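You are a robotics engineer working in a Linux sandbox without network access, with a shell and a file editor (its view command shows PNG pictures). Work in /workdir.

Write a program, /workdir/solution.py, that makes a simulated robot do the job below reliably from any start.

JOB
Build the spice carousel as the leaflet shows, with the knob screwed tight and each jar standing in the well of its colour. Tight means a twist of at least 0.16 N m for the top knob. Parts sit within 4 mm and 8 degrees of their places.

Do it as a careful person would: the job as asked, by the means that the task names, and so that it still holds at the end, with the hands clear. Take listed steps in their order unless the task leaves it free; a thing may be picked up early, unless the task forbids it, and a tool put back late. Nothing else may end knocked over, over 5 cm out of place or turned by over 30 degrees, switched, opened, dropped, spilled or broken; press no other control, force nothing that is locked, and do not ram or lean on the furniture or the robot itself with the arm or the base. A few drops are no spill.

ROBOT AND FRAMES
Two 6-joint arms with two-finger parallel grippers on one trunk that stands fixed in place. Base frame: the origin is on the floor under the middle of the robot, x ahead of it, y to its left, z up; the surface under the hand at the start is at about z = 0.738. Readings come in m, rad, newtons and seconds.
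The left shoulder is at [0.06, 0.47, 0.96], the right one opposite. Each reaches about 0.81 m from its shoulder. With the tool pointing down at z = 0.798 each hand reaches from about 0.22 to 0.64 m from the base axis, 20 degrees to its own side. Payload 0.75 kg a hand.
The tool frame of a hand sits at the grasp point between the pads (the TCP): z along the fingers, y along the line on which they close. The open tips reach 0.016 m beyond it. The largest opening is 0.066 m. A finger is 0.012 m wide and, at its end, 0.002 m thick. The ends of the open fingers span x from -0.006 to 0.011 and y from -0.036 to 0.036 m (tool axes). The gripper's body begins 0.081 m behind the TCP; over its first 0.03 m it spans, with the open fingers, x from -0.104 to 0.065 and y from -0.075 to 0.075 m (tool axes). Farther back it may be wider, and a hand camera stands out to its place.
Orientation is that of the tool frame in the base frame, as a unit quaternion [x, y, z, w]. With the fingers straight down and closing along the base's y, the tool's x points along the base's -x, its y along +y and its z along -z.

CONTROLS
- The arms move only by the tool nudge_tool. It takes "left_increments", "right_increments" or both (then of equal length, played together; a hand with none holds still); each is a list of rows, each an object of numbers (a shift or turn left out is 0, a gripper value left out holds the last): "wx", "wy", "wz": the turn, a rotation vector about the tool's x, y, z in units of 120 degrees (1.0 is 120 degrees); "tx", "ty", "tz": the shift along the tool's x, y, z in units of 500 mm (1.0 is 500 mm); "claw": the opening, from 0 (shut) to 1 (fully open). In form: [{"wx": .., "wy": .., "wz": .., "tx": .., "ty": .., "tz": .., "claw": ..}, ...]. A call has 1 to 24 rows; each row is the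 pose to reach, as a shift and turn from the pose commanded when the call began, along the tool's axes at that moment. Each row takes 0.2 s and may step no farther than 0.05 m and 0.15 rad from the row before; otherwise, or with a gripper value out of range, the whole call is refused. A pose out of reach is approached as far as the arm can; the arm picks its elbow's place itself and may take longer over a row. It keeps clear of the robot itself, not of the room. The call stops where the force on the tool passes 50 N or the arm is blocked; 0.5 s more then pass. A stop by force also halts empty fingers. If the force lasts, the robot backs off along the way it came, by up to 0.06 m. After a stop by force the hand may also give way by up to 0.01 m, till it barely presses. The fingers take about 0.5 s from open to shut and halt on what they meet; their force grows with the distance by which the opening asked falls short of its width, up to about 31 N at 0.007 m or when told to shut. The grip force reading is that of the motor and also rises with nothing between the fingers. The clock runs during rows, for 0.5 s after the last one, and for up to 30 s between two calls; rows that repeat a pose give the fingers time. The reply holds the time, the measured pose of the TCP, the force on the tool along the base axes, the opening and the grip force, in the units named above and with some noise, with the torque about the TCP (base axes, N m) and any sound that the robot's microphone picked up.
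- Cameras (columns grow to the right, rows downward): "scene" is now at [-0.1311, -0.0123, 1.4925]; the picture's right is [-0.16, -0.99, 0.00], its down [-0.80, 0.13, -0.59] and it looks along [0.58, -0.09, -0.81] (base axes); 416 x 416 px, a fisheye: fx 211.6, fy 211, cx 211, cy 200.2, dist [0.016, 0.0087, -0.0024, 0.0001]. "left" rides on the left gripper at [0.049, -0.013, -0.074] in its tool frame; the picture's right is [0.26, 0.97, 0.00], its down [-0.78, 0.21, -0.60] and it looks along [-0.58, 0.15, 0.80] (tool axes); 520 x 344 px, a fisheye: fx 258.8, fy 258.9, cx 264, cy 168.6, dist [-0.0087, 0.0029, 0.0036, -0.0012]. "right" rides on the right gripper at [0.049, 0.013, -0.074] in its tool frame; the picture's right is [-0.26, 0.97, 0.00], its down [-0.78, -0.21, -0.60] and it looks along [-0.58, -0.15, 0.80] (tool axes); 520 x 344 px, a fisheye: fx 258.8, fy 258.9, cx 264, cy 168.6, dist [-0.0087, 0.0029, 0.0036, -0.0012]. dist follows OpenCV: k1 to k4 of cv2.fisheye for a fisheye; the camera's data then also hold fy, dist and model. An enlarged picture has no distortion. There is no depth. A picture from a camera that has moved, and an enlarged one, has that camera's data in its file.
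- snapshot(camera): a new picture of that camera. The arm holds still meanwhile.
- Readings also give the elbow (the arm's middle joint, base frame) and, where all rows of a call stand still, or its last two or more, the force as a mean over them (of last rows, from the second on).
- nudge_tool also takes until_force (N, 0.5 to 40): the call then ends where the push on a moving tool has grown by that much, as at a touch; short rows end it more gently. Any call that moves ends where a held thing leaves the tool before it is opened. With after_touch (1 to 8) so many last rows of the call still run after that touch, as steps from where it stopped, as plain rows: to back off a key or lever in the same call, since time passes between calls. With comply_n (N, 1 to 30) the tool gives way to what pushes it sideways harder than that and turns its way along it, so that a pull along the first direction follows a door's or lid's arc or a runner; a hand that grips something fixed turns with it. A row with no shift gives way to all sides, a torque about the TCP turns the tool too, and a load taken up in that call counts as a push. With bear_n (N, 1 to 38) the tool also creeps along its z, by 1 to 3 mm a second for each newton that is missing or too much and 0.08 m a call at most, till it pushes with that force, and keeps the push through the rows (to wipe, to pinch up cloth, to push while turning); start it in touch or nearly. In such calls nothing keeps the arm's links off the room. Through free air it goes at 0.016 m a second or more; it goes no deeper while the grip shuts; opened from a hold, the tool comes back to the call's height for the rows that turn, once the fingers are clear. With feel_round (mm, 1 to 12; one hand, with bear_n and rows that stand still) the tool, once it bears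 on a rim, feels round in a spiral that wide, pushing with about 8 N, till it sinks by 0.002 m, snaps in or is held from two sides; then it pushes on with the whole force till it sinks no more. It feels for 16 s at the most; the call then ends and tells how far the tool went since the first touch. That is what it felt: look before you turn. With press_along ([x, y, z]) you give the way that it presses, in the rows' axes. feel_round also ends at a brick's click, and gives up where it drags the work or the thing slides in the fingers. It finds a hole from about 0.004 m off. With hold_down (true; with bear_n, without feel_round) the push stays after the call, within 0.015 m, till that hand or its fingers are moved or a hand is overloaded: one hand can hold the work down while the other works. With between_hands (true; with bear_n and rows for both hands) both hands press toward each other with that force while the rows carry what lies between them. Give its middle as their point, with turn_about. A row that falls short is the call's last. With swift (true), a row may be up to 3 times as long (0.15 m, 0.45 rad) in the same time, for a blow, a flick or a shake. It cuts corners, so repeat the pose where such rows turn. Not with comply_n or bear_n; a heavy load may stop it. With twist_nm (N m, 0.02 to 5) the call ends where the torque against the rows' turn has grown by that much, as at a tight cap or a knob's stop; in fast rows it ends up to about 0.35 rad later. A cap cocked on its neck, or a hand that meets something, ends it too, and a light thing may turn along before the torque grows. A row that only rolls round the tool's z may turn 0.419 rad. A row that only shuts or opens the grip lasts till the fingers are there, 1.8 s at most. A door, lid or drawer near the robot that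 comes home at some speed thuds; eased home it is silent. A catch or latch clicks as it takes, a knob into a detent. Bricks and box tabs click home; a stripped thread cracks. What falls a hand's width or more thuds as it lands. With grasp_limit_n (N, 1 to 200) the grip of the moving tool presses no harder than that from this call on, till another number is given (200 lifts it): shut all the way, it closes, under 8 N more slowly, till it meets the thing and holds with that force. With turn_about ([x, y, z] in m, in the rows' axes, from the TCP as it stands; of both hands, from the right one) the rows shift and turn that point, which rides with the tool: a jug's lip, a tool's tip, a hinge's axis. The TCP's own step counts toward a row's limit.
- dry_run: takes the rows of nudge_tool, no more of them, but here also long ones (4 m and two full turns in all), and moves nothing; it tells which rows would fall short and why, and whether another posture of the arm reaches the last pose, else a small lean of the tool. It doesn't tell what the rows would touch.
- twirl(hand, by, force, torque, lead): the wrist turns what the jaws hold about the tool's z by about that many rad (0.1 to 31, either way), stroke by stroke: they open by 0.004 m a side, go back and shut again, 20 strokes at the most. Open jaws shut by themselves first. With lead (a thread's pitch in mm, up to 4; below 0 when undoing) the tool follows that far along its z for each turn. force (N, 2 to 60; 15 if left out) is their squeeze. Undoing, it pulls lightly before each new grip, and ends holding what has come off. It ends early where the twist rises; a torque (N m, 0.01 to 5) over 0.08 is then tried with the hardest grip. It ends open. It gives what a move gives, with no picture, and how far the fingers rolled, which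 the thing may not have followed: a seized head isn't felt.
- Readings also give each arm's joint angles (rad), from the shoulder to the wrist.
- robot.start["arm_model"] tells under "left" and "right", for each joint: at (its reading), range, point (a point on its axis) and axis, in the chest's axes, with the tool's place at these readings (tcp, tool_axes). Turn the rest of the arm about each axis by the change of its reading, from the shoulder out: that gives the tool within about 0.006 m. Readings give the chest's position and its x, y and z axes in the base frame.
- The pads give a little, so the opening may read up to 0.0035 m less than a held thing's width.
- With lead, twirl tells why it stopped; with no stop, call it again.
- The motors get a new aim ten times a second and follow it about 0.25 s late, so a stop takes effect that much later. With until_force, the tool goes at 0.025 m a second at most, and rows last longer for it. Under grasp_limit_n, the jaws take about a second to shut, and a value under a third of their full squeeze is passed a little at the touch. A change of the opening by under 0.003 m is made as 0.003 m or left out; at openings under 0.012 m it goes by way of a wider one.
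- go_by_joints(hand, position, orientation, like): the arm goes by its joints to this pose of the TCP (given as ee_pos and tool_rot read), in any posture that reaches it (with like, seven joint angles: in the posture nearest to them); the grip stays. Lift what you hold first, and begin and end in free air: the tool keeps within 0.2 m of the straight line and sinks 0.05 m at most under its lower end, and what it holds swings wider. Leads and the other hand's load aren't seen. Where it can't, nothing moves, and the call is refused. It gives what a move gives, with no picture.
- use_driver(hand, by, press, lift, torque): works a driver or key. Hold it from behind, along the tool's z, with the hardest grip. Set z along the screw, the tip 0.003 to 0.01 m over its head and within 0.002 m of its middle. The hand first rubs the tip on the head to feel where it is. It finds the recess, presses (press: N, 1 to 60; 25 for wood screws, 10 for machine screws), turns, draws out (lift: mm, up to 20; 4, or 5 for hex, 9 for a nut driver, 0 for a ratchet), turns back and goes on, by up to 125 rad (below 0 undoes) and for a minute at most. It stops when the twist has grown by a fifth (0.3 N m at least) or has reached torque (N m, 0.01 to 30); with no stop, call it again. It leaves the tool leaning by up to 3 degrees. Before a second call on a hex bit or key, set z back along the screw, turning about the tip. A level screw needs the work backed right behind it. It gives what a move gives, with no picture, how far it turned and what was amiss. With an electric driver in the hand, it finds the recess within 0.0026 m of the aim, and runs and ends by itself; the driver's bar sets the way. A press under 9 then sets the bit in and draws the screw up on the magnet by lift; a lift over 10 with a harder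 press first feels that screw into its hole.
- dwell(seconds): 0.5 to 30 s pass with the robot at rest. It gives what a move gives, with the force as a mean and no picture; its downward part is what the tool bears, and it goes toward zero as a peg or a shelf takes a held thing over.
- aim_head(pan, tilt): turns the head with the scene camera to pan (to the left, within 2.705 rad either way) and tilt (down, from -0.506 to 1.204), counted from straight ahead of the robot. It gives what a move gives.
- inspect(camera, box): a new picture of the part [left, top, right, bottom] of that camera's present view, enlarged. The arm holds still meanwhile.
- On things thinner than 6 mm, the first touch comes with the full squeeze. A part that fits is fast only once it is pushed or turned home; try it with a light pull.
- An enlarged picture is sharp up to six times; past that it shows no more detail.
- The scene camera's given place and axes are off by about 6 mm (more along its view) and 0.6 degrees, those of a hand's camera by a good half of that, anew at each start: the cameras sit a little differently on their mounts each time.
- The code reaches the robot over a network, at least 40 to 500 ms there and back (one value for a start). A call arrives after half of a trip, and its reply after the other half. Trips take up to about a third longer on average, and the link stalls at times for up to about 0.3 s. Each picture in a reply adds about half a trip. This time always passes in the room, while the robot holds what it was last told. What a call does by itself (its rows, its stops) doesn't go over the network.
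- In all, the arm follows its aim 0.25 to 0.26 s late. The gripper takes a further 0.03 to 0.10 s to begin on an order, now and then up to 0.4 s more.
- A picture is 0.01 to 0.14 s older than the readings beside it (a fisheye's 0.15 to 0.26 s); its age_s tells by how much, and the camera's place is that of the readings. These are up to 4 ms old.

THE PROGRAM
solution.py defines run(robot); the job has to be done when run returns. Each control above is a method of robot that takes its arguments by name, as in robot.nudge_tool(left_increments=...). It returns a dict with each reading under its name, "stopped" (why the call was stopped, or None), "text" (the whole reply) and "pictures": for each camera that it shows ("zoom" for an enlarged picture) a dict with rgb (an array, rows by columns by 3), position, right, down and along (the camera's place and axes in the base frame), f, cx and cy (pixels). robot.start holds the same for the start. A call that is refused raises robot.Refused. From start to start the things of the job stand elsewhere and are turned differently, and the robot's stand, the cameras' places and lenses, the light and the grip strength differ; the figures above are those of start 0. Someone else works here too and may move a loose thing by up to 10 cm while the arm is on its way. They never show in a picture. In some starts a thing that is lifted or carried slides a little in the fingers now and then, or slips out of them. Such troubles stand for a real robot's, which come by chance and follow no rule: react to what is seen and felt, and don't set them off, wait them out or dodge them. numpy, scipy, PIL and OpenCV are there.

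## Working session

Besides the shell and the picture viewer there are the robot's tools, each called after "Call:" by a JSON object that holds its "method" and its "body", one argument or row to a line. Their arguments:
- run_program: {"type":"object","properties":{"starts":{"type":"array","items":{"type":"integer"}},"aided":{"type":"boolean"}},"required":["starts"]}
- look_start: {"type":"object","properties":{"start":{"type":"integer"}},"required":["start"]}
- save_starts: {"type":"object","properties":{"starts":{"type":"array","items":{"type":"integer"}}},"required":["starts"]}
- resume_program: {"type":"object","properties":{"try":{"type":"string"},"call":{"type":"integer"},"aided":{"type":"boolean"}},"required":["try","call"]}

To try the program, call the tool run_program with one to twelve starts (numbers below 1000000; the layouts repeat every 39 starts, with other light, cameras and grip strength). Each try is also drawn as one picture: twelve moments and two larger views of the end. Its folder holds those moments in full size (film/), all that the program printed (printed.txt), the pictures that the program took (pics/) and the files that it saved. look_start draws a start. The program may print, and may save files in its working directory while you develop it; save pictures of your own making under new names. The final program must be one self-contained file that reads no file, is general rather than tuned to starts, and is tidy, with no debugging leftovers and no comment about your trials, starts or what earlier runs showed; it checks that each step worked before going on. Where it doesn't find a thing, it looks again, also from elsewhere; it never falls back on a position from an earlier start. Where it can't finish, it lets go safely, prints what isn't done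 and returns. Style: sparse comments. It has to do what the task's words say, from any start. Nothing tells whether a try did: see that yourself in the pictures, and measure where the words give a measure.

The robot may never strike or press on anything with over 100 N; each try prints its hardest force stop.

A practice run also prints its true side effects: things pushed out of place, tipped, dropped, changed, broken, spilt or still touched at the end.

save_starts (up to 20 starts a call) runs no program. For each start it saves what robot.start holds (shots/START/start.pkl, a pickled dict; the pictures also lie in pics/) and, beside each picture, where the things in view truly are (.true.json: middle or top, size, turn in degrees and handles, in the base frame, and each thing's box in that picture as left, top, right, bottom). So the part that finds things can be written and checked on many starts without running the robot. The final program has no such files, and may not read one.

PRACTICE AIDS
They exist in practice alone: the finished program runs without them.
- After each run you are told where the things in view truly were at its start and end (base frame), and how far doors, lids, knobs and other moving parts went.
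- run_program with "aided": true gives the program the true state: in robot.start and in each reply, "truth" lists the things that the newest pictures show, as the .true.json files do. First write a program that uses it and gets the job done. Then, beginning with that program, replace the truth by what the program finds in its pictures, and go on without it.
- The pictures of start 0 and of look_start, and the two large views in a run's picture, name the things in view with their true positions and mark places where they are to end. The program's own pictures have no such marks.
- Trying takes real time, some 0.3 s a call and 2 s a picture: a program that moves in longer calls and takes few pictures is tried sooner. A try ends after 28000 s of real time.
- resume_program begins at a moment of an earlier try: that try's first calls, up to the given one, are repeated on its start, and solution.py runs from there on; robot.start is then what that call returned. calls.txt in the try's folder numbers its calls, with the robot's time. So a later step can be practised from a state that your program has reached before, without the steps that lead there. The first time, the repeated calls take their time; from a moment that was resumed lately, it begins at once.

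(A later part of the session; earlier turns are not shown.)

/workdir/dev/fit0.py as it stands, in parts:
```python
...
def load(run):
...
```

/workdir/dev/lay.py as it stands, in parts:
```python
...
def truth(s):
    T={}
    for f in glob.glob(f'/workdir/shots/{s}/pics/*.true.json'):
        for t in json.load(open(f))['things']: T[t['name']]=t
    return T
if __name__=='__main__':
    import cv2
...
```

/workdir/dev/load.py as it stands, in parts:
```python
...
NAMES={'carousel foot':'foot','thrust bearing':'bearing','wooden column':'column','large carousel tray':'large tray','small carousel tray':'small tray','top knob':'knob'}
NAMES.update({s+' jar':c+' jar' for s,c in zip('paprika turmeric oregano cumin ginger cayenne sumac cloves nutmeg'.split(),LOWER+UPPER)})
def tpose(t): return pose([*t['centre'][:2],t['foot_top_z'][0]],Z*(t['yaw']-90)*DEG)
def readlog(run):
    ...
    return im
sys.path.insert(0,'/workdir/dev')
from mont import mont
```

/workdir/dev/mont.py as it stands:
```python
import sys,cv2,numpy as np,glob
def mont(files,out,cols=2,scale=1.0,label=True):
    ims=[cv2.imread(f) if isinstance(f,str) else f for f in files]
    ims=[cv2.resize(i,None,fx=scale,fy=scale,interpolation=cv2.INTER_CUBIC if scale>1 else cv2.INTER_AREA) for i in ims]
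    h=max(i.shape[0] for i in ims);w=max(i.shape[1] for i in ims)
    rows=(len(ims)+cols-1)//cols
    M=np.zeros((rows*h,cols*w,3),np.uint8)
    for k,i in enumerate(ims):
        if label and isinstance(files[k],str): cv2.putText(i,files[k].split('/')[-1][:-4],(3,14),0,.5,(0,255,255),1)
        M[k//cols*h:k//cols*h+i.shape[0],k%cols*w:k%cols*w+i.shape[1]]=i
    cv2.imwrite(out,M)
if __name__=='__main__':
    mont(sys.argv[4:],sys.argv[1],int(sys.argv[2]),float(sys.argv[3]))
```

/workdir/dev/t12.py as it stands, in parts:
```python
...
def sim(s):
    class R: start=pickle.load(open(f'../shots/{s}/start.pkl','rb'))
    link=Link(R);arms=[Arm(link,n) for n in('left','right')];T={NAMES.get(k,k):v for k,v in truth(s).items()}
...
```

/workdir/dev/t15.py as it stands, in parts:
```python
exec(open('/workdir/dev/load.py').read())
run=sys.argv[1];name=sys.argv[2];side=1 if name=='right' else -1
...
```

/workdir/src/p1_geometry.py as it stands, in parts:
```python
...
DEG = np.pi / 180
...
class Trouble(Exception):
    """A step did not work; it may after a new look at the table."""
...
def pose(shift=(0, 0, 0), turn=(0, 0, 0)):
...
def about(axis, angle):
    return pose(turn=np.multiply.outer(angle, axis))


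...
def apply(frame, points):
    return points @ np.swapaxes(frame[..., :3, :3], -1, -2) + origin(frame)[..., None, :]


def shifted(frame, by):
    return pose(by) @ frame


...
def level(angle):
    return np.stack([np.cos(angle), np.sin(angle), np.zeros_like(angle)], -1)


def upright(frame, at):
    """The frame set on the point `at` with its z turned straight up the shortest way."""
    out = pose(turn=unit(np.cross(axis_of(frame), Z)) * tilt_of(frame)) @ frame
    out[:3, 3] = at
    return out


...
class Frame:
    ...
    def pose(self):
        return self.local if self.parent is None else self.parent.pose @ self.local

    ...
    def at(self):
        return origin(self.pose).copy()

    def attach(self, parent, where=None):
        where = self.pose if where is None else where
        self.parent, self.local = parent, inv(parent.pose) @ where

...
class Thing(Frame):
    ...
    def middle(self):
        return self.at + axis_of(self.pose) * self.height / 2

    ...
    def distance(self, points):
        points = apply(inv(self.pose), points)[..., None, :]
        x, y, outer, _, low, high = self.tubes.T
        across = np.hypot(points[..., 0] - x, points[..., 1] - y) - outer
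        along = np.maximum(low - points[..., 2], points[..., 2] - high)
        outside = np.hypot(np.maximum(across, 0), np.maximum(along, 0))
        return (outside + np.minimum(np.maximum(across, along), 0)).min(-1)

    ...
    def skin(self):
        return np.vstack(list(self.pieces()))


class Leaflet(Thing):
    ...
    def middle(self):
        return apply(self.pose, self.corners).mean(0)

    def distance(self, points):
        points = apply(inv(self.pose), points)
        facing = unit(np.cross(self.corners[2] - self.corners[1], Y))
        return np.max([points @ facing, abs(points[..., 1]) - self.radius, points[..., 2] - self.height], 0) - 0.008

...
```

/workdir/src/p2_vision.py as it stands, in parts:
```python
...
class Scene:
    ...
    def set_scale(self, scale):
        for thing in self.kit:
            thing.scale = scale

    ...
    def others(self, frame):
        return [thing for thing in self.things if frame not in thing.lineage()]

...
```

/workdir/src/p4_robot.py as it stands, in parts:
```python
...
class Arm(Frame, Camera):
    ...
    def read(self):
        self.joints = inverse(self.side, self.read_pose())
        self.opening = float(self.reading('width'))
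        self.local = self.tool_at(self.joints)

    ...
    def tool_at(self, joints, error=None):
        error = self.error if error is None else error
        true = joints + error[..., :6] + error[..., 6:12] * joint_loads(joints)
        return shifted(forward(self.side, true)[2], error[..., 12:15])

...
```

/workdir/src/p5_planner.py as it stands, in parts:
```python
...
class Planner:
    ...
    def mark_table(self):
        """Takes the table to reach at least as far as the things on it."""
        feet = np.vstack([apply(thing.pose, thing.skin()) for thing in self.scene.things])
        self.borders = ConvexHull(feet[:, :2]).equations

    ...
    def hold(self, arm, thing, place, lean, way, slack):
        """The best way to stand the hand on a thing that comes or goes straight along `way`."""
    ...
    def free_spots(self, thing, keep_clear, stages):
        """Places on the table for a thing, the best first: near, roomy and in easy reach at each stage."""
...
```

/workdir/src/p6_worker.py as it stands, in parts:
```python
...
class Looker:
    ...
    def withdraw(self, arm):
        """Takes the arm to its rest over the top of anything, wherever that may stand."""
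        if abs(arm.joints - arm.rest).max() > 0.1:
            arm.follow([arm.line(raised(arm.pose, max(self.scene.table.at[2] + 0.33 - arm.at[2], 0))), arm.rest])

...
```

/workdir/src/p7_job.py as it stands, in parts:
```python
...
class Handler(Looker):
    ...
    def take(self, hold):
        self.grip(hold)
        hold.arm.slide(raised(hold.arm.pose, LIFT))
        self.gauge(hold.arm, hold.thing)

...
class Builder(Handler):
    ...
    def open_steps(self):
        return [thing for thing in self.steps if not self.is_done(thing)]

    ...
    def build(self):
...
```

```bash
cd /workdir && cat > dev/t16.py <<'EOF'
# the real Builder on an ideal robot: tests the planning alone
exec(open('/workdir/dev/load.py').read())
os.chdir('/workdir/dev')
from lay import truth
def sim(seed,drop=True):
    s=seed%39;rng=np.random.default_rng(seed);out=[]
    class R: start=pickle.load(open(f'../shots/{s}/start.pkl','rb'))
    global B
    B=Builder(R);sc,P=B.scene,B.planner;T={NAMES.get(k,k):v for k,v in truth(s).items()}
    sc.set_scale(T['foot']['size'][2]/.2179);sc.table.local=pose(Z*T['foot']['foot_top_z'][0])
    for t in [t for t in sc.kit if t.name in T]:t.attach(sc.table,upright(tpose(T[t.name]),[*T[t.name]['centre'][:2],sc.table.at[2]]))
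    if 'leaflet' in T: sc.leaflet.attach(sc.table,tpose(T['leaflet'])@about(Z,np.pi)@pose(-.096*X))
    else: sc.leaflet.attach(sc.table,pose([max(t.at[0]+t.radius for t in sc.things if abs(t.at[1])<.3)+.02,0,sc.table.at[2]]))
    P.mark_table()
    for t in sc.kit:
        if not t.parent: t.local=pose([.62,0,.74]);t.attach(sc.table,P.free_spots(t,np.zeros((1,3)),[])[0])
    def free(t,m=.003): return all(min(o.distance(apply(t.pose,t.skin())).min(),t.distance(apply(o.pose,o.skin())).min())>m for o in sc.others(t)) and t.middle[0]>.25+t.radius/2 and abs(t.at[1])<.58 and t.at[0]<.7
    if rng.random()<.4:
        p=sc.foot.pose
        for i in range(30):
            sc.foot.attach(sc.table,shifted(p,.085*level(rng.uniform(0,7))))
            if free(sc.foot): break
        else: sc.foot.attach(sc.table,p)
    def put(a,q): a.joints=a.aim=q;a.local=a.tool_at(q)
    for a in B.arms:
        a.error=a.error_doubt*rng.normal(size=21)*.8;put(a,a.rest);a.aim_known=True
        a.follow=lambda legs,*x,a=a,**k:put(a,np.atleast_2d(legs[-1])[-1]);a.haul=a.slide;a.look=lambda:0;a.act=lambda *x,**k:0
        a.set_opening=lambda o,a=a:setattr(a,'opening',o or B.hold.thing.grip_width)
    B.head.look=B.watch=lambda:0;B.close_up=lambda t:0;B.track=lambda *a:1;sc.match=lambda *a:(1,1);B.survey=lambda:[B.withdraw(a) for a in B.arms]
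    def screw(a,k): B.knob_twist=.3
    B.screw_down=screw
    n=[0];when=rng.integers(2,18);take=B.take
    def take2(h):
        take(h);n[0]+=1;t=h.thing;out.append(t.name[:3]+h.arm.name[0]+'%d'%round(h.lean/DEG))
        if drop and n[0]==when and t.kind in('jar','column'):
            c=t.at
            while 1:
                q=c+(sc.foot.at-c)*rng.random()+rng.normal(size=3)*.05;t.attach(sc.table,pose([*q[:2],sc.table.at[2]+t.radius],Z*rng.uniform(0,7))@about(Y,np.pi/2))
                if free(t,0): break
            h.arm.opening=0;g=B.free_hand;raise Trouble(f'DROP {t.middle[:2]}')
    B.take=take2
    global print
    pr=print;print=lambda x:out.append('<'+x[21:-1]+'>')
    try:B.build()
    finally: print=pr
    return B.open_steps(),out,n[0]
if __name__=='__main__':
  N=[]
  for s in map(int,sys.argv[1:]):
    t0=time.time();left,o,n=sim(s);N.append(n)
    if left or any(x[0]=='<' and 'DROP' not in x for x in o) or n>28: print(s,'FAIL' if left else 'ok',n,B.scene.foot.at[:2],*[x for i,x in enumerate(o) if x not in o[:i] and(x[0]=='<' or i+1<len(o) and o[i+1][0]=='<')][:6],flush=True)
  print('takes',np.mean(N),max(N))
EOF
time (python3 dev/t16.py $(seq 0 19) > /tmp/a.txt 2>&1 & python3 dev/t16.py $(seq 20 38) > /tmp/b.txt 2>&1; wait); cat /tmp/a.txt /tmp/b.txt | cut -c1-220
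```

```text
0 FAIL 10 [ 0.35 -0.06] colr27 <DROP [ 0.43 -0.14]> <there is no way to move the column>
1 FAIL 12 [0.33 0.02] blur14 <DROP [ 0.32 -0.11]>
2 FAIL 14 [0.36 0.04]
3 FAIL 12 [ 0.34 -0.02]
4 FAIL 14 [ 0.36 -0.03]
5 FAIL 2 [0.44 0.1 ] purr14 <DROP [0.51 0.04]> <there is no way to move the purple jar>
6 FAIL 15 [ 0.35 -0.03]
7 FAIL 12 [ 0.39 -0.06]
8 FAIL 0 [ 0.56 -0.02] <there is no way to move the knob>
9 FAIL 14 [0.33 0.02] colr27 <DROP [ 0.29 -0.1 ]>
10 FAIL 17 [ 0.33 -0.01] redl14 <DROP [0.26 0.12]>
11 FAIL 15 [ 0.4  -0.08]
12 FAIL 15 [0.35 0.03] whir27 <DROP [ 0.56 -0.19]>
13 FAIL 11 [ 0.35 -0.03]
14 FAIL 14 [0.36 0.03]
15 FAIL 14 [0.35 0.04]
16 FAIL 12 [ 0.33 -0.02]
17 FAIL 8 [0.36 0.04] grel14 <DROP [0.41 0.17]> <there is no way to move the green jar>
18 FAIL 15 [0.37 0.08] grel14 <DROP [0.41 0.28]>
19 FAIL 12 [ 0.33 -0.03]
takes 11.9 17
20 FAIL 11 [ 0.36 -0.03]
21 FAIL 11 [0.37 0.06]
22 FAIL 14 [ 0.35 -0.03]
23 FAIL 15 [0.34 0.02] redl14 <DROP [0.39 0.11]>
24 FAIL 12 [ 0.36 -0.04]
25 FAIL 10 [ 0.39 -0.06]
26 FAIL 12 [ 0.33 -0.02]
27 FAIL 13 [ 0.35 -0.03] smar14 <there is no way to move the knob>
28 FAIL 15 [ 0.33 -0.02] yelr0 <DROP [ 0.27 -0.18]>
29 FAIL 14 [0.35 0.03]
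30 FAIL 12 [ 0.35 -0.03]
31 FAIL 13 [0.34 0.03] blur14 <DROP [ 0.31 -0.22]>
32 FAIL 8 [ 0.34 -0.03] grel14 <DROP [0.37 0.14]> <there is no way to move the green jar>
Traceback (most recent call last):
  File "/workdir/dev/t16.py", line 50, in <module>
    t0=time.time();left,o,n=sim(s);N.append(n)
                            ~~~^^^
  File "/workdir/dev/t16.py", line 44, in sim
    try:B.build()
        ~~~~~~~^^
  File "/workdir/src/p7_job.py", line 343, in build
    if max(troubles.values(), default=0) > PATIENCE or self.work():
                                                       ~~~~~~~~~^^
  File "/workdir/src/p7_job.py", line 331, in work
    self.place_foot()
    ~~~~~~~~~~~~~~~^^
  File "/workdir/src/p7_job.py", line 167, in place_foot
    self.clear_away(blocker, spot.ground)
    ~~~~~~~~~~~~~~~^^^^^^^^^^^^^^^^^^^^^^
  File "/workdir/src/p7_job.py", line 96, in clear_away
    move = self.planner.relay(thing, keep_clear, onward) if onward else self.planner.aside(thing, keep_clear)
                                                                        ~~~~~~~~~~~~~~~~~~^^^^^^^^^^^^^^^^^^^
  File "/workdir/src/p5_planner.py", line 145, in aside
    takes, moves = takes or self.takes(thing, thing.pose), []
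                            ~~~~~~~~~~^^^^^^^^^^^^^^^^^^^
  File "/workdir/src/p5_planner.py", line 101, in takes
    holds = {(arm, lean): self.hold(arm, thing, place, lean, 0.025 * Z, TAKE_SLACK) for arm in self.arms for lean in leans}
                          ~~~~~~~~~^^^^^^^^^^^^^^^^^^^^^^^^^^^^^^^^^^^^^^^^^^^^^^^^
  File "/workdir/src/p5_planner.py", line 77, in hold
    tools = self.tools_on(thing, place, lean)[:, None]
            ~~~~~~~~~~~~~^^^^^^^^^^^^^^^^^^^^
  File "/workdir/src/p5_planner.py", line 71, in tools_on
    height = TIP_HEIGHT[thing.kind] * self.scene.mm + 6 * MM * (np.cos(lean) + abs(np.sin(lean)))
             ~~~~~~~~~~^^^^^^^^^^^^
KeyError: 'leaflet'
real	8m33.936s
user	15m0.819s
sys	0m1.546s
```

```bash
cd /workdir && wc -l src/* && cat dev/build.sh && cat dev/t16.py && ls runs | tail -12
```

```text
  368 src/p1_geometry.py
  276 src/p2_vision.py
  221 src/p3_finder.py
  273 src/p4_robot.py
  206 src/p5_planner.py
  162 src/p6_worker.py
  358 src/p7_job.py
 1864 total
#!/bin/bash
# build.sh final | build.sh dev [extra.py...]   (RESUME="('path',n)")
cd /workdir
if [ "$1" = final ]; then cat src/p[0-9]*.py > solution.py; exit; fi
shift
( cat src/p[0-9]*.py; for f in "$@"; do echo; cat $f; done; echo "RESUME=${RESUME:-None}"; cat dev/wrap.py ) > solution.py
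# the real Builder on an ideal robot: tests the planning alone
exec(open('/workdir/dev/load.py').read())
os.chdir('/workdir/dev')
from lay import truth
def sim(seed,drop=True):
    s=seed%39;rng=np.random.default_rng(seed);out=[]
    class R: start=pickle.load(open(f'../shots/{s}/start.pkl','rb'))
    global B
    B=Builder(R);sc,P=B.scene,B.planner;T={NAMES.get(k,k):v for k,v in truth(s).items()}
    sc.set_scale(T['foot']['size'][2]/.2179);sc.table.local=pose(Z*T['foot']['foot_top_z'][0])
    for t in [t for t in sc.kit if t.name in T]:t.attach(sc.table,upright(tpose(T[t.name]),[*T[t.name]['centre'][:2],sc.table.at[2]]))
    if 'leaflet' in T: sc.leaflet.attach(sc.table,tpose(T['leaflet'])@about(Z,np.pi)@pose(-.096*X))
    else: sc.leaflet.attach(sc.table,pose([max(t.at[0]+t.radius for t in sc.things if abs(t.at[1])<.3)+.02,0,sc.table.at[2]]))
    P.mark_table()
    for t in sc.kit:
        if not t.parent: t.local=pose([.62,0,.74]);t.attach(sc.table,P.free_spots(t,np.zeros((1,3)),[])[0])
    def free(t,m=.003): return all(min(o.distance(apply(t.pose,t.skin())).min(),t.distance(apply(o.pose,o.skin())).min())>m for o in sc.others(t)) and t.middle[0]>.25+t.radius/2 and abs(t.at[1])<.58 and t.at[0]<.7
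    if rng.random()<.4:
        p=sc.foot.pose
        for i in range(30):
            sc.foot.attach(sc.table,shifted(p,.085*level(rng.uniform(0,7))))
            if free(sc.foot): break
        else: sc.foot.attach(sc.table,p)
    def put(a,q): a.joints=a.aim=q;a.local=a.tool_at(q)
    for a in B.arms:
        a.error=a.error_doubt*rng.normal(size=21)*.8;put(a,a.rest);a.aim_known=True
        a.follow=lambda legs,*x,a=a,**k:put(a,np.atleast_2d(legs[-1])[-1]);a.haul=a.slide;a.look=lambda:0;a.act=lambda *x,**k:0
        a.set_opening=lambda o,a=a:setattr(a,'opening',o or B.hold.thing.grip_width)
    B.head.look=B.watch=lambda:0;B.close_up=lambda t:0;B.track=lambda *a:1;sc.match=lambda *a:(1,1);B.survey=lambda:[B.withdraw(a) for a in B.arms]
    def screw(a,k): B.knob_twist=.3
    B.screw_down=screw
    n=[0];when=rng.integers(2,18);take=B.take
    def take2(h):
        take(h);n[0]+=1;t=h.thing;out.append(t.name[:3]+h.arm.name[0]+'%d'%round(h.lean/DEG))
        if drop and n[0]==when and t.kind in('jar','column'):
            c=t.at
            while 1:
                q=c+(sc.foot.at-c)*rng.random()+rng.normal(size=3)*.05;t.attach(sc.table,pose([*q[:2],sc.table.at[2]+t.radius],Z*rng.uniform(0,7))@about(Y,np.pi/2))
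                if free(t,0): break
            h.arm.opening=0;g=B.free_hand;raise Trouble(f'DROP {t.middle[:2]}')
    B.take=take2
    global print
    pr=print;print=lambda x:out.append('<'+x[21:-1]+'>')
    try:B.build()
    finally: print=pr
    return B.open_steps(),out,n[0]
if __name__=='__main__':
  N=[]
  for s in map(int,sys.argv[1:]):
    t0=time.time();left,o,n=sim(s);N.append(n)
    if left or any(x[0]=='<' and 'DROP' not in x for x in o) or n>28: print(s,'FAIL' if left else 'ok',n,B.scene.foot.at[:2],*[x for i,x in enumerate(o) if x not in o[:i] and(x[0]=='<' or i+1<len(o) and o[i+1][0]=='<')][:6],flush=True)
  print('takes',np.mean(N),max(N))
030_start1
031_start1
032_start1
033_start1
034_start1
035_start0
036_start2
036_start3
036_start4
036_start5
036_start6
036_start7
```

```bash
cd /workdir && cat src/p5*
```

```text
# ---------------------------------------------------------------- planning

# How high the fingertips stand on each kind of thing, mm.
TIP_HEIGHT = {'foot': 38, 'bearing': 1.8, 'large tray': 20, 'column': 45, 'small tray': 58, 'knob': 6, 'jar': 50}
LEANS = np.array([0, 14, 27, 38, 49, 56, 64, -14]) * DEG
STAND_OFF, LEAST_GAP, GOOD_GAP = 0.07, 0.004, 0.014
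TAKE_SLACK, RELEASE_SLACK = 0.018, 0.011
NOTHING = np.zeros((0, 3))

Hold = namedtuple('Hold', 'cost thing arm lean tool place blockers swept')
Move = namedtuple('Move', 'cost take put')
Spot = namedtuple('Spot', 'cost at blockers ground')


def cheapest(options):
    return min(filter(None, options), key=lambda option: option.cost, default=None)


def backed(tool, by):
    return tool @ pose(np.multiply.outer(by, -Z))


def raised(frame, by):
    return shifted(frame, np.multiply.outer(by, Z))


def strain(joints):
    """How awkward a posture is; infinite where the arm cannot take it well."""
    margin = np.minimum(joints - JOINT_LOW, JOINT_HIGH - joints)
    cost = 0.5 * np.exp(-margin.clip(0) / 0.2).sum(-1) + 0.08 * (joints[..., [3, 5]] ** 2).sum(-1)
    return np.where(margin.min(-1) > 0, cost, np.inf)


class Planner:
    def __init__(self, scene, arms):
        self.scene, self.arms = scene, arms
        self.borders, self.failed_holds, self.hemmed_in = None, [], Counter()

    def mark_table(self):
        """Takes the table to reach at least as far as the things on it."""
        feet = np.vstack([apply(thing.pose, thing.skin()) for thing in self.scene.things])
        self.borders = ConvexHull(feet[:, :2]).equations

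    def table_spots(self, radius):
        spots = np.array(list(itertools.product(*map(np.arange, *WORK_AREA, (0.012, 0.012)), self.scene.table.at[2:])))
        return spots[(spots[:, :2] @ self.borders[:, :2].T + self.borders[:, 2]).max(1) < -radius]

    def loose(self, thing):
        return thing.parent is self.scene.table and thing not in (self.scene.foot, self.scene.leaflet)

    def sweep(self, arm, joints, opening, load=NOTHING):
        """Points on the hand, its load and the underside of the forearm along these postures."""
        hand = apply(arm.tool_at(joints), np.vstack([hand_skin(arm.side, round(opening / MM)), load]))
        elbow, wrist, _ = forward(arm.side, joints + arm.error[:6])
        shell = 0.04 * np.vstack([CIRCLE[::3], unit(CIRCLE[::3] - Z), -Z])
        forearm = np.linspace(wrist, elbow, 11)[:6, :, None] + shell
        return np.vstack([hand.reshape(-1, 3), forearm.reshape(-1, 3)])

    def gaps(self, points, things):
        """The room between the points and each thing, and lastly the table or the robot's own deck."""
        gaps = []
        for thing in things:
            near = points[abs(points[:, 1] - thing.middle[1]) < thing.bulk + 0.03]
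            near = near[norm(near - thing.middle, axis=1) < thing.bulk + 0.03]
            gaps.append(thing.distance(near).min() if len(near) else 0.03)
        x, _, z = points.T
        return np.array(gaps + [min(z.min() - self.scene.table.at[2], np.maximum(x - DECK_FRONT, z - DECK_TOP).min())])

    def tools_on(self, thing, place, lean):
        """The tool's poses all round a thing at this place, leaning so far from its axis."""
        height = TIP_HEIGHT[thing.kind] * self.scene.mm + 6 * MM * (np.cos(lean) + abs(np.sin(lean)))
        tool = about(Y, np.pi - lean) @ pose(-PAD * (thing.kind != 'foot'))
        return place @ pose(height * Z) @ about(Z, np.arange(0, 360, 10) * DEG) @ tool

    def hold(self, arm, thing, place, lean, way, slack):
        """The best way to stand the hand on a thing that comes or goes straight along `way`."""
        tools = self.tools_on(thing, place, lean)[:, None]
        empty = arm.joints_for(backed(tools, np.linspace(0, STAND_OFF, 4)))
        laden = arm.joints_for(shifted(tools, np.linspace(0, way, 2 + int(norm(way) / 0.03))))
        strains = np.hstack([strain(empty), strain(laden)]).max(1) + 0.3 * abs(lean - 20 * DEG)
        failed = [old for old in self.failed_holds if (old.thing, old.arm) == (thing, arm)]
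        alike = [old for old in failed if old.lean == lean]
        if sum(norm(origin(old.place - place)) < 0.02 for old in alike) > 1 and self.loose(thing):
            return None
        strains += 0.2 * len(alike) ** 2 + 0.05 * len(failed) ** 2
        others, best = self.scene.others(thing), None
        for k in np.argsort(strains):
            if strains[k] >= (best.cost if best else np.inf):
                break
            swept = np.vstack([self.sweep(arm, empty[k], thing.grip_width + slack),
                               self.sweep(arm, laden[k, 1:], thing.grip_width)])
            *gaps, over_table = self.gaps(swept, others)
            blockers = [other for other, gap in zip(others, gaps) if gap < LEAST_GAP]
            if over_table > MM and all(map(self.loose, blockers)):
                cost = strains[k] + 2 * np.clip(1 - min(gaps) / GOOD_GAP, 0, 1)
                cost += sum(3 + 40 * other.radius + 10 * self.hemmed_in[other] for other in blockers)
                best = cheapest([best, Hold(cost, thing, arm, lean, tools[k, 0], place, blockers, swept)])
        return best

    def takes(self, thing, place, leans=LEANS):
        holds = {(arm, lean): self.hold(arm, thing, place, lean, 0.025 * Z, TAKE_SLACK) for arm in self.arms for lean in leans}
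        return {way: hold for way, hold in holds.items() if hold}

    def puts(self, thing, place, rise, ways):
        holds = {(arm, lean): self.hold(arm, thing, place, lean, rise * Z, RELEASE_SLACK) for arm, lean in ways}
        return {way: hold for way, hold in holds.items() if hold}

    def drag(self, way):
        foot = self.scene.foot
        return cheapest(self.hold(arm, foot, foot.pose, lean, way, TAKE_SLACK) for arm in self.arms for lean in LEANS[4:6])

    def twist(self, arm, thing, place):
        """Angles that turn the held thing to and fro at this place, as far as the hand has room."""
        limits = []
        for turns in np.outer([1, -1], np.arange(4, 29, 4) * DEG):
            joints = arm.joints_for(place @ about(Z, turns) @ inv(thing.local))
            others = [other for other in self.scene.others(arm) if other is not self.scene.foot]
            fits = [np.isfinite(strain(one)) and self.gaps(self.sweep(arm, one[None], arm.opening), others).min() > LEAST_GAP
                    for one in joints[1:]]
            limits.append(turns[(fits + [False]).index(False)])
        return np.interp(np.arange(17), [0, 4, 12, 16], [0, *limits, 0])

    @staticmethod
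    def pair(takes, puts):
        return cheapest(Move(takes[way].cost + puts[way].cost, takes[way], puts[way]) for way in takes if way in puts)

    def free_spots(self, thing, keep_clear, stages):
        """Places on the table for a thing, the best first: near, roomy and in easy reach at each stage."""
        spots = self.table_spots(min(thing.radius, 0.045))
        low = keep_clear[keep_clear[:, 2] < self.scene.table.at[2] + thing.height + GOOD_GAP]
        taken = np.vstack([apply(other.pose, other.skin()) for other in self.scene.others(thing)])
        room = cKDTree(taken[:, :2]).query(spots[:, :2])[0] - thing.radius
        free = (room > GOOD_GAP) & (cKDTree(low[:, :2]).query(spots[:, :2])[0] > thing.radius + GOOD_GAP)
        cost = 0.5 * norm(spots - thing.at, axis=1) - 4 * room.clip(0, 0.07)
        for ways in stages:
            cost += 5 * np.min([abs(arm.reach(spots) - 0.43 - 0.2 * np.sin(lean)) - 0.12 for arm, lean in ways], 0).clip(0)
        chosen = []
        for spot in spots[free][np.argsort(cost[free])]:
            if len(chosen) < 12 and all(norm(spot - other) > 0.05 for other in chosen):
                chosen.append(spot)
        return [pose(spot) for spot in chosen]

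    def aside(self, thing, keep_clear, onward=None, takes=None):
        """A move to a free spot; with `onward`, to one from which one of these holds can follow."""
        takes, moves = takes or self.takes(thing, thing.pose), []
        for place in self.free_spots(thing, keep_clear, filter(None, (takes, onward))):
            move = self.pair(takes, self.puts(thing, place, 0.025, takes))
            if move and onward:
                after = self.pair(self.takes(thing, place, {lean for _, lean in onward}), onward)
                move = after and move._replace(cost=move.cost + after.cost)
            if move and not move.put.blockers:
                moves.append(move)
            if len(moves) == 2:
                break
        return cheapest(moves)

    def relay(self, thing, keep_clear, puts):
        """A move that lets one of these holds follow, or at least hands the thing to their arm."""
        any_lean = {(arm, lean): hold for (arm, _), hold in puts.items() for lean in LEANS}
        return self.aside(thing, keep_clear, puts) or self.aside(thing, keep_clear, any_lean)

    def route(self, arm, goal):
        """Legs of joint angles from where the arm is to the goal, as low as keeps clear of everything."""
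        held, others = self.scene.riding(arm), self.scene.others(arm)
        load = np.vstack([NOTHING] + [apply(inv(arm.pose) @ thing.pose, thing.skin()) for thing in held])
        ends = np.array([arm.joints, goal])
        tools = arm.tool_at(ends)
        at_ends = self.gaps(self.sweep(arm, ends, arm.opening, load), others) - 2 * MM

        def clear(leg, room):
            swept = self.sweep(arm, paced(arm.side, leg, 0.015, 0.1), arm.opening, load)
            return (self.gaps(swept, others) >= np.minimum(at_ends, room)).all()

        def exits(tool, height, room):
            moves = np.vstack([0 * X, 0.06 * CIRCLE[::4]]) + max(height - origin(tool)[2], 0) * Z
            legs = (arm.joints_for(shifted(tool, np.linspace(0, move, 6))).clip(JOINT_LOW, JOINT_HIGH) for move in moves)
            return [leg for leg in legs if clear(leg, room)]

        for room, rise in itertools.product((0.022, 0.012, 0.005), (0, 0.04, 0.08, 0.13, 0.18, 0.24, 0.3)):
            firsts, lasts = (exits(tool, origin(tools)[:, 2].min() + rise, room) for tool in tools)
            for first, last in itertools.product(firsts[:1 if room > 0.02 else 4], lasts[:1 if rise < 0.08 else 7]):
                across = np.array([first[-1], last[-1]])
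                if clear(across, room):
                    return first, across, last[::-1]
        raise Trouble(f'the {arm.name} arm finds no free way')

    def work_spots(self):
        """Places for the foot where one hand can stand upright over it and the other reaches it too."""
        foot, knob, options = self.scene.foot, self.scene.parts['knob'], []
        spots = np.vstack([foot.at, self.table_spots(foot.radius - 0.01)])
        near, far = np.sort([arm.reach(spots) for arm in self.arms], 0)
        for k in np.flatnonzero((near < 0.53) & (far < 0.65)):
            track = np.linspace(foot.at, spots[k], 20)[:, None] + foot.radius * CIRCLE
            ground = np.vstack([*track, self.surround(spots[k])])
            blockers = [other for other in self.scene.others(foot) if other.distance(ground).min() < 0.01]
            cost = norm(spots[k] - foot.at) + 2.5 * far[k] + sum(0.03 + other.radius + self.hemmed_in[other] for other in blockers)
            cost += 0.08 * (min(self.arms, key=lambda arm: arm.reach(spots[k])).reach(knob.at) > 0.7)
            options.append(Spot(cost, spots[k], blockers, ground))
        return sorted(options, key=lambda option: option.cost)

    def surround(self, spot):
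        """Points that cover the ground which the carousel needs."""
        radius = self.scene.parts['large tray'].radius + 0.012
        return spot + np.vstack([share * radius * CIRCLE for share in (0.25, 0.5, 0.75, 1)])
```

```bash
cd /workdir && cat src/p7*
```

```text
# ---------------------------------------------------------------- handling things

HOVER, LIFT = 0.015, 0.025
PAD_SLIP = np.array([3 * MM, 0, 3 * MM, 0, 8 * DEG, 0])


class Handler(Looker):
    """Picks things up and sets them down."""

    def ground_under(self, thing):
        """What would bear the held thing if the fingers opened, if anything."""
        scene = self.scene
        if thing is scene.foot or apply(thing.pose, thing.skin())[:, 2].min() < scene.table.at[2] + 4 * MM:
            return scene.table
        from_mouth = thing.at - self.scene.mouth_of(thing)
        return self.scene.support_of(thing) if norm(from_mouth[:2]) < 0.02 and from_mouth[2] < -3 * MM else None

    def is_gripped(self, arm, thing):
        return -5 * MM < arm.opening - thing.grip_width < 4 * MM

    def grip(self, hold):
        self.hold, arm, thing = hold, hold.arm, hold.thing
        arm.set_opening(thing.grip_width + TAKE_SLACK)
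        self.travel(arm, backed(hold.tool, STAND_OFF))
        for near, across in ((backed(hold.tool, 0.027), 2.5 * MM), (raised(hold.tool, 4 * MM), 1.2 * MM)):
            self.locate([arm.look()], thing if thing.parent is self.scene.table else self.scene.foot)
            moved = thing.pose @ inv(hold.place)
            arm.settle(moved @ near, across, 4 * MM)
        arm.settle(moved @ hold.tool, 2 * MM, MM + thing.height / 40)
        self.close_on(arm, thing)

    def close_on(self, arm, thing):
        arm.set_opening(0)
        if not self.is_gripped(arm, thing):
            arm.set_opening(thing.grip_width + TAKE_SLACK)
            raise Trouble(f'the fingers missed the {thing.name}')
        thing.attach(arm)
        thing.local[1, 3] = 0

    def take(self, hold):
        self.grip(hold)
        hold.arm.slide(raised(hold.arm.pose, LIFT))
        self.gauge(hold.arm, hold.thing)

    def gauge(self, arm, thing, least=FAIR_MATCH):
        """Measures how a thing sits in the hand, also if it has slid or swung between the pads."""
        scene, views = self.scene, [arm.look()]
        if not self.is_gripped(arm, thing):
            raise Trouble(f'the {thing.name} has left the hand')
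        doubt = spread(1.5, 1.5, 2, 2) if thing.kind in WELLS else spread(1.5, 1, 0.1 if thing.kind == 'knob' else 1)
        match, place = self.track(views, {thing: doubt}), thing.pose
        if match < SURE_MATCH:
            thing.attach(Frame(arm, pose(PAD)))
            slid = self.track(views, {thing.parent: PAD_SLIP, thing: doubt / 3})
            thing.attach(arm, thing.pose if slid > match + 0.1 else place)
            if max(match, slid) < least:
                raise Trouble(f'the {thing.name} does not sit well in the hand')
        return views

    def tool_for(self, thing, spot):
        """The tool's pose that stands the held thing upright on this spot."""
        return upright(thing.pose, spot) @ inv(thing.local)

    def let_go(self, arm, thing, ground):
        scene = self.scene
        arm.relax()
        arm.set_opening(thing.grip_width + RELEASE_SLACK)
        if ground is scene.table:
            spot = np.r_[thing.at[:2], ground.at[2]]
        elif ground is scene.foot:
            spot = np.r_[thing.at[:2], max(thing.at[2], self.scene.seat_of(thing)[2])]
            ground.attach(scene.table, shifted(ground.pose, (spot - ground.at) * [1, 1, 0]))
        else:
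            spot = self.scene.seat_of(thing)
        thing.attach(ground, upright(thing.pose, spot))

    def release(self, arm, thing, ground):
        self.let_go(arm, thing, ground)
        arm.slide(backed(arm.pose, STAND_OFF), 0.012)

    def set_down(self, hold):
        arm, thing, table = hold.arm, hold.thing, self.scene.table
        self.travel(arm, raised(hold.tool, LIFT))
        self.gauge(arm, thing, least=0)
        tool = self.tool_for(thing, origin(hold.place))
        arm.slide(raised(tool, 6 * MM))
        arm.slide(tool, 0.003, touching=True)
        if thing.at[2] > table.at[2] + 8 * MM:
            raise Trouble(f'the {thing.name} does not come down on the table')
        self.release(arm, thing, table)
        self.locate([arm.look()], thing)

    def clear_away(self, thing, keep_clear, onward=None, depth=0):
        """Moves a thing to a free spot, and first whatever is in the way of that."""
        for _ in range(4 if depth < 3 else 0):
            move = self.planner.relay(thing, keep_clear, onward) if onward else self.planner.aside(thing, keep_clear)
            if not move:
                break
            if not move.take.blockers:
                self.take(move.take)
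                return self.set_down(move.put)
            self.clear_away(move.take.blockers[0], np.vstack([keep_clear, move.take.swept]), depth=depth + 1)
        self.planner.hemmed_in[thing] += 1
        raise Trouble(f'there is no way to move the {thing.name}')

    def free_hand(self):
        """Gets the working hand out into free air; it keeps only what would fall."""
        arm, thing = self.hold.arm, self.hold.thing
        arm.act('dwell', seconds=1.5)
        if thing.parent is arm and not self.is_gripped(arm, thing):
            thing.parent = None
            arm.set_opening(arm.opening + RELEASE_SLACK)
        if thing.parent is not arm:
            arm.slide(backed(arm.pose, STAND_OFF / 2), touching=True)
        elif self.ground_under(thing):
            self.release(arm, thing, self.ground_under(thing))

    def recover(self):
        """Empties the hands and finds out how things stand."""
        hold, planner = self.hold, self.planner
        if hold:
            planner.failed_holds.append(hold)
            self.free_hand()
        self.survey()
        if hold and hold.thing.parent is hold.arm:
            move = planner.aside(hold.thing, planner.surround(self.scene.foot.at), takes={(hold.arm, hold.lean): hold})
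            self.set_down(move.put if move else hold)
        self.hold = None

    def stand_down(self):
        """Lowers what is still held till something bears it, lets go and takes the hands away."""
        for arm in self.arms:
            if self.scene.riding(arm):
                with contextlib.suppress(Trouble):
                    down = raised(arm.pose, self.scene.table.at[2] + 0.018 - arm.at[2])
                    arm.follow([arm.line(down)], 0.008, True, until_force=15)
            with contextlib.suppress(Trouble):
                arm.set_opening(arm.opening + RELEASE_SLACK)
                self.withdraw(arm)


# ---------------------------------------------------------------- the job

STEPS = ('bearing', 'large tray', *LOWER, 'column', 'small tray', 'knob', *UPPER)
STROKE, FIRM_PRESS = 0.018, 17.0
SNUG_TWIST, LEAST_TWIST, TIGHT_TWIST = 0.1, 0.19, 0.27
SPIN_END = 2.8
PATIENCE = 7


class Builder(Handler):
    def __init__(self, robot):
        super().__init__(robot)
        self.steps = [{**self.scene.parts, **self.scene.jars}[step] for step in STEPS]
        self.work_spot, self.knob_twist, self.pushes = None, 0.0, Counter()

    def place_foot(self):
        """Slides the foot to where both arms can work on it; it is too heavy to lift."""
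        planner, foot = self.planner, self.scene.foot
        for spot in planner.work_spots()[:40]:
            if norm(spot.at - foot.at) < 0.012 or planner.drag(spot.at - foot.at):
                break
        else:
            raise Trouble('there is no place for the foot')
        for blocker in spot.blockers:
            if blocker.distance(spot.ground).min() < 0.01:
                self.clear_away(blocker, spot.ground)
        for _ in range(6):
            hold = norm(spot.at - foot.at) > 0.012 and planner.drag(spot.at - foot.at)
            if not hold:
                break
            if hold.blockers:
                self.clear_away(hold.blockers[0], np.vstack([spot.ground, hold.swept]))
            else:
                self.drag_foot(hold, spot.at)
        if norm(spot.at - foot.at) > 0.02:
            raise Trouble('the foot does not come to its place')
        self.work_spot = spot.at

    def drag_foot(self, hold, spot):
        arm, foot = hold.arm, hold.thing
        self.grip(hold)
        arm.haul(shifted(arm.pose, spot - foot.at))
        self.release(arm, foot, self.scene.table)
        self.locate([arm.look()], foot)

    def insert(self, hold, depth):
        """Lowers the held thing by `depth` into its place, trying aside while it lands on a rim."""
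        arm, thing, foot = hold.arm, hold.thing, self.scene.foot
        self.travel(arm, shifted(hold.tool, self.scene.mouth_of(thing) + HOVER * Z - origin(hold.place)))
        for count in range(12):
            if not self.track(self.gauge(arm, thing), self.scene.freedom(foot, 1)):
                self.head.look()
                self.locate([self.close_up(foot)], foot, 1)
            aside = 0.8 * MM * np.sqrt(max(count - 1, 0)) * level(count * 137.5 * DEG)
            tool = self.tool_for(thing, self.scene.mouth_of(thing) + aside)
            arm.slide(raised(tool, 9 * MM))
            arm.settle(raised(tool, 4 * MM), (0.9 if thing.colour else 0.5) * MM, 2.5 * MM, origin(thing.local), 6)
            arm.slide(shifted(arm.pose, arm.miss(raised(tool, -depth), origin(thing.local))), 0.003, touching=True)
            if thing.at[2] < self.scene.mouth_of(thing)[2] - 0.45 * depth:
                return
            arm.slide(raised(tool, HOVER))
        raise Trouble(f'the {thing.name} does not go into its place')

    def work_down(self, arm, thing):
        """Slides the held thing down the rod; where it sticks, presses on it and twists it to and fro."""
        place, seat = upright(thing.pose, thing.at * [1, 1, 0]), self.scene.seat_of(thing)[2]
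        press, step, stalls = 0.0, STROKE, 0
        self.pushes[thing] += 1
        for count in range(1, 70):
            start = thing.at[2]
            end = max(start - step, seat - 2 * MM)
            turns = self.planner.twist(arm, thing, raised(place, max(end - STROKE, seat))) if press else np.zeros(3)
            tools = raised(place, np.linspace(start, end, len(turns))) @ about(Z, turns) @ inv(thing.local)
            arm.follow([arm.joints_for(tools)[1:]], 0.021 if press else 0.006, True, press)
            if press and count % 6 == 0 or thing.at[2] < seat + 3 * MM:
                self.gauge(arm, thing)
            gain, to_go = start - thing.at[2], thing.at[2] - seat
            stalls = (stalls + 1) * (gain < MM)
            if to_go < MM or stalls > (1 if to_go < 3 * MM else 5):
                return
            press = np.clip(press + (4 if gain < 0.7 * STROKE else -6), 0, FIRM_PRESS + 2 * stalls)
            step = np.clip(gain, 0, STROKE) if press else STROKE

    def regrip(self, arm, knob):
        """Lets go of the knob, turns the hand back and takes the knob again right on its axis.
        Returns the twist that the empty hand reads."""
        self.let_go(arm, knob, self.scene.foot)
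        arm.spin(-SPIN_END, 0.4)
        idle = arm.turn_on(0.06)
        if not self.track([arm.look()], {knob: spread(2, 1.5)}):
            raise Trouble('the knob is not seen on its thread')
        tool = self.planner.tools_on(knob, np.eye(4), 0)[0]
        arm.settle(upright(arm.pose @ inv(tool), knob.at) @ tool, 0.6 * MM, 1.5 * MM)
        self.close_on(arm, knob)
        return idle

    def tighten(self, arm, idle):
        """Turns on in small steps till the knob bears the twist, and returns the most that it bore."""
        arm.relax(FIRM_PRESS)
        twists, most = [0, 0], 0.0
        while most < TIGHT_TWIST and len(twists) < 32:
            twists.append(arm.turn_on(0.025) - idle)
            most = max(most, np.mean(twists[-3:]))
        return most

    def screw_down(self, arm, knob):
        """Runs the knob down stroke by stroke. Pressing on it keeps the foot from turning along."""
        idle, self.knob_twist = [], 0.0
        for _ in range(16):
            arm.relax(6.0)
            snug = arm.spin(SPIN_END, 0.12, twist_nm=SNUG_TWIST)
            seated = knob.at[2] < self.scene.seat_of(knob)[2] + 5 * MM
            if snug and not seated:
                arm.spin(-SPIN_END, 0.12)
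            idle.append(self.regrip(arm, knob))
            if seated and (snug or len(idle) > 8):
                before, self.knob_twist = self.knob_twist, self.tighten(arm, np.mean(idle))
                if self.knob_twist > TIGHT_TWIST or min(before, self.knob_twist) > LEAST_TWIST:
                    return
        raise Trouble('the knob does not get tight')

    def fasten(self, arm, thing):
        """Takes the held thing the rest of its way, lets go and sees how it sits."""
        scene = self.scene
        if thing.kind == 'knob':
            self.screw_down(arm, thing)
        elif not thing.colour:
            self.work_down(arm, thing)
        self.release(arm, thing, self.scene.support_of(thing))
        views = [arm.look()]
        if thing.kind == 'knob':
            self.survey()
        self.head.look()
        views.append(self.close_up(scene.foot))
        doubts = scene.freedom(scene.foot, 3)
        doubts[thing] = doubts.get(thing, 0) + (spread(1.5) if thing.colour else spread(z=2))
        if not self.track(views, doubts) or scene.match(views, [thing])[0] < FAIR_MATCH:
            raise Trouble(f'the {thing.name} is not seen in its place')

    def is_done(self, thing):
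        if not thing.known or thing.parent is not self.scene.support_of(thing):
            return False
        off = thing.at - self.scene.seat_of(thing)
        if thing.kind == 'knob':
            return self.knob_twist > LEAST_TWIST and off[2] < 5 * MM
        proud = np.clip(1.5 + self.pushes[thing], 2.5, 4) * MM
        return norm(off[:2]) < 4 * MM and off[2] < proud and tilt_of(thing.pose) < 6 * DEG

    def bring(self, thing):
        """Makes one move toward getting this thing to its place."""
        scene, planner = self.scene, self.planner
        seat, keep_clear = self.scene.seat_of(thing), planner.surround(scene.foot.at)
        rise = self.scene.mouth_of(thing)[2] + HOVER - seat[2]
        puts = planner.puts(thing, pose(seat), rise, itertools.product(self.arms, [0] if thing.kind == 'knob' else LEANS))
        if not puts:
            raise Trouble(f'the place of the {thing.name} is out of reach')
        if thing.parent is scene.foot:
            move = planner.pair(puts, puts)
        else:
            move = planner.pair(planner.takes(thing, thing.pose, {lean for _, lean in puts}), puts)
        if not move:
            self.clear_away(thing, keep_clear, puts)
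        elif move.take.blockers or move.put.blockers:
            blocker = (move.take.blockers + move.put.blockers)[0]
            self.clear_away(blocker, np.vstack([keep_clear, move.take.swept, move.put.swept]))
        elif thing.parent is scene.foot:
            self.grip(move.put._replace(tool=shifted(move.put.tool, thing.at - seat), place=thing.pose))
            self.fasten(move.put.arm, thing)
        else:
            self.take(move.take)
            self.insert(move.put, {'jar': 13, 'knob': 4}.get(thing.kind, 8) * MM)
            self.fasten(move.put.arm, thing)

    def open_steps(self):
        return [thing for thing in self.steps if not self.is_done(thing)]

    def work(self):
        """Does the next thing that is due; tells whether the carousel is finished."""
        foot = self.scene.foot
        if self.planner.borders is None:
            self.first_survey()
        elif not self.open_steps():
            for arm in self.arms:
                self.rest(arm)
            self.survey()
            return not self.open_steps()
        elif not (foot.known and self.open_steps()[0].known):
            raise Trouble('a part that is due cannot be seen')
        elif self.work_spot is None or norm(foot.at - self.work_spot) > 0.03 and len(self.scene.riding(foot)) == 1:
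            self.place_foot()
        else:
            self.bring(self.open_steps()[0])
        return False

    def build(self):
        troubles, upset = Counter(), False
        for _ in range(120):
            try:
                if upset and self.planner.borders is not None:
                    self.recover()
                upset = False
                if max(troubles.values(), default=0) > PATIENCE or self.work():
                    return
            except (Trouble, ValueError) as trouble:
                print(f'Looking again, since {trouble}.')
                upset = True
                troubles[len(self.open_steps())] += 1
                if max(troubles.values()) > PATIENCE + 2:
                    return


def run(robot):
    builder = Builder(robot)
    builder.build()
    builder.stand_down()
    left = ', '.join(thing.name for thing in builder.open_steps())
    print(f'Not done: {left}.' if left else f'The carousel is built; the knob took {builder.knob_twist:.2f} N m.')
```

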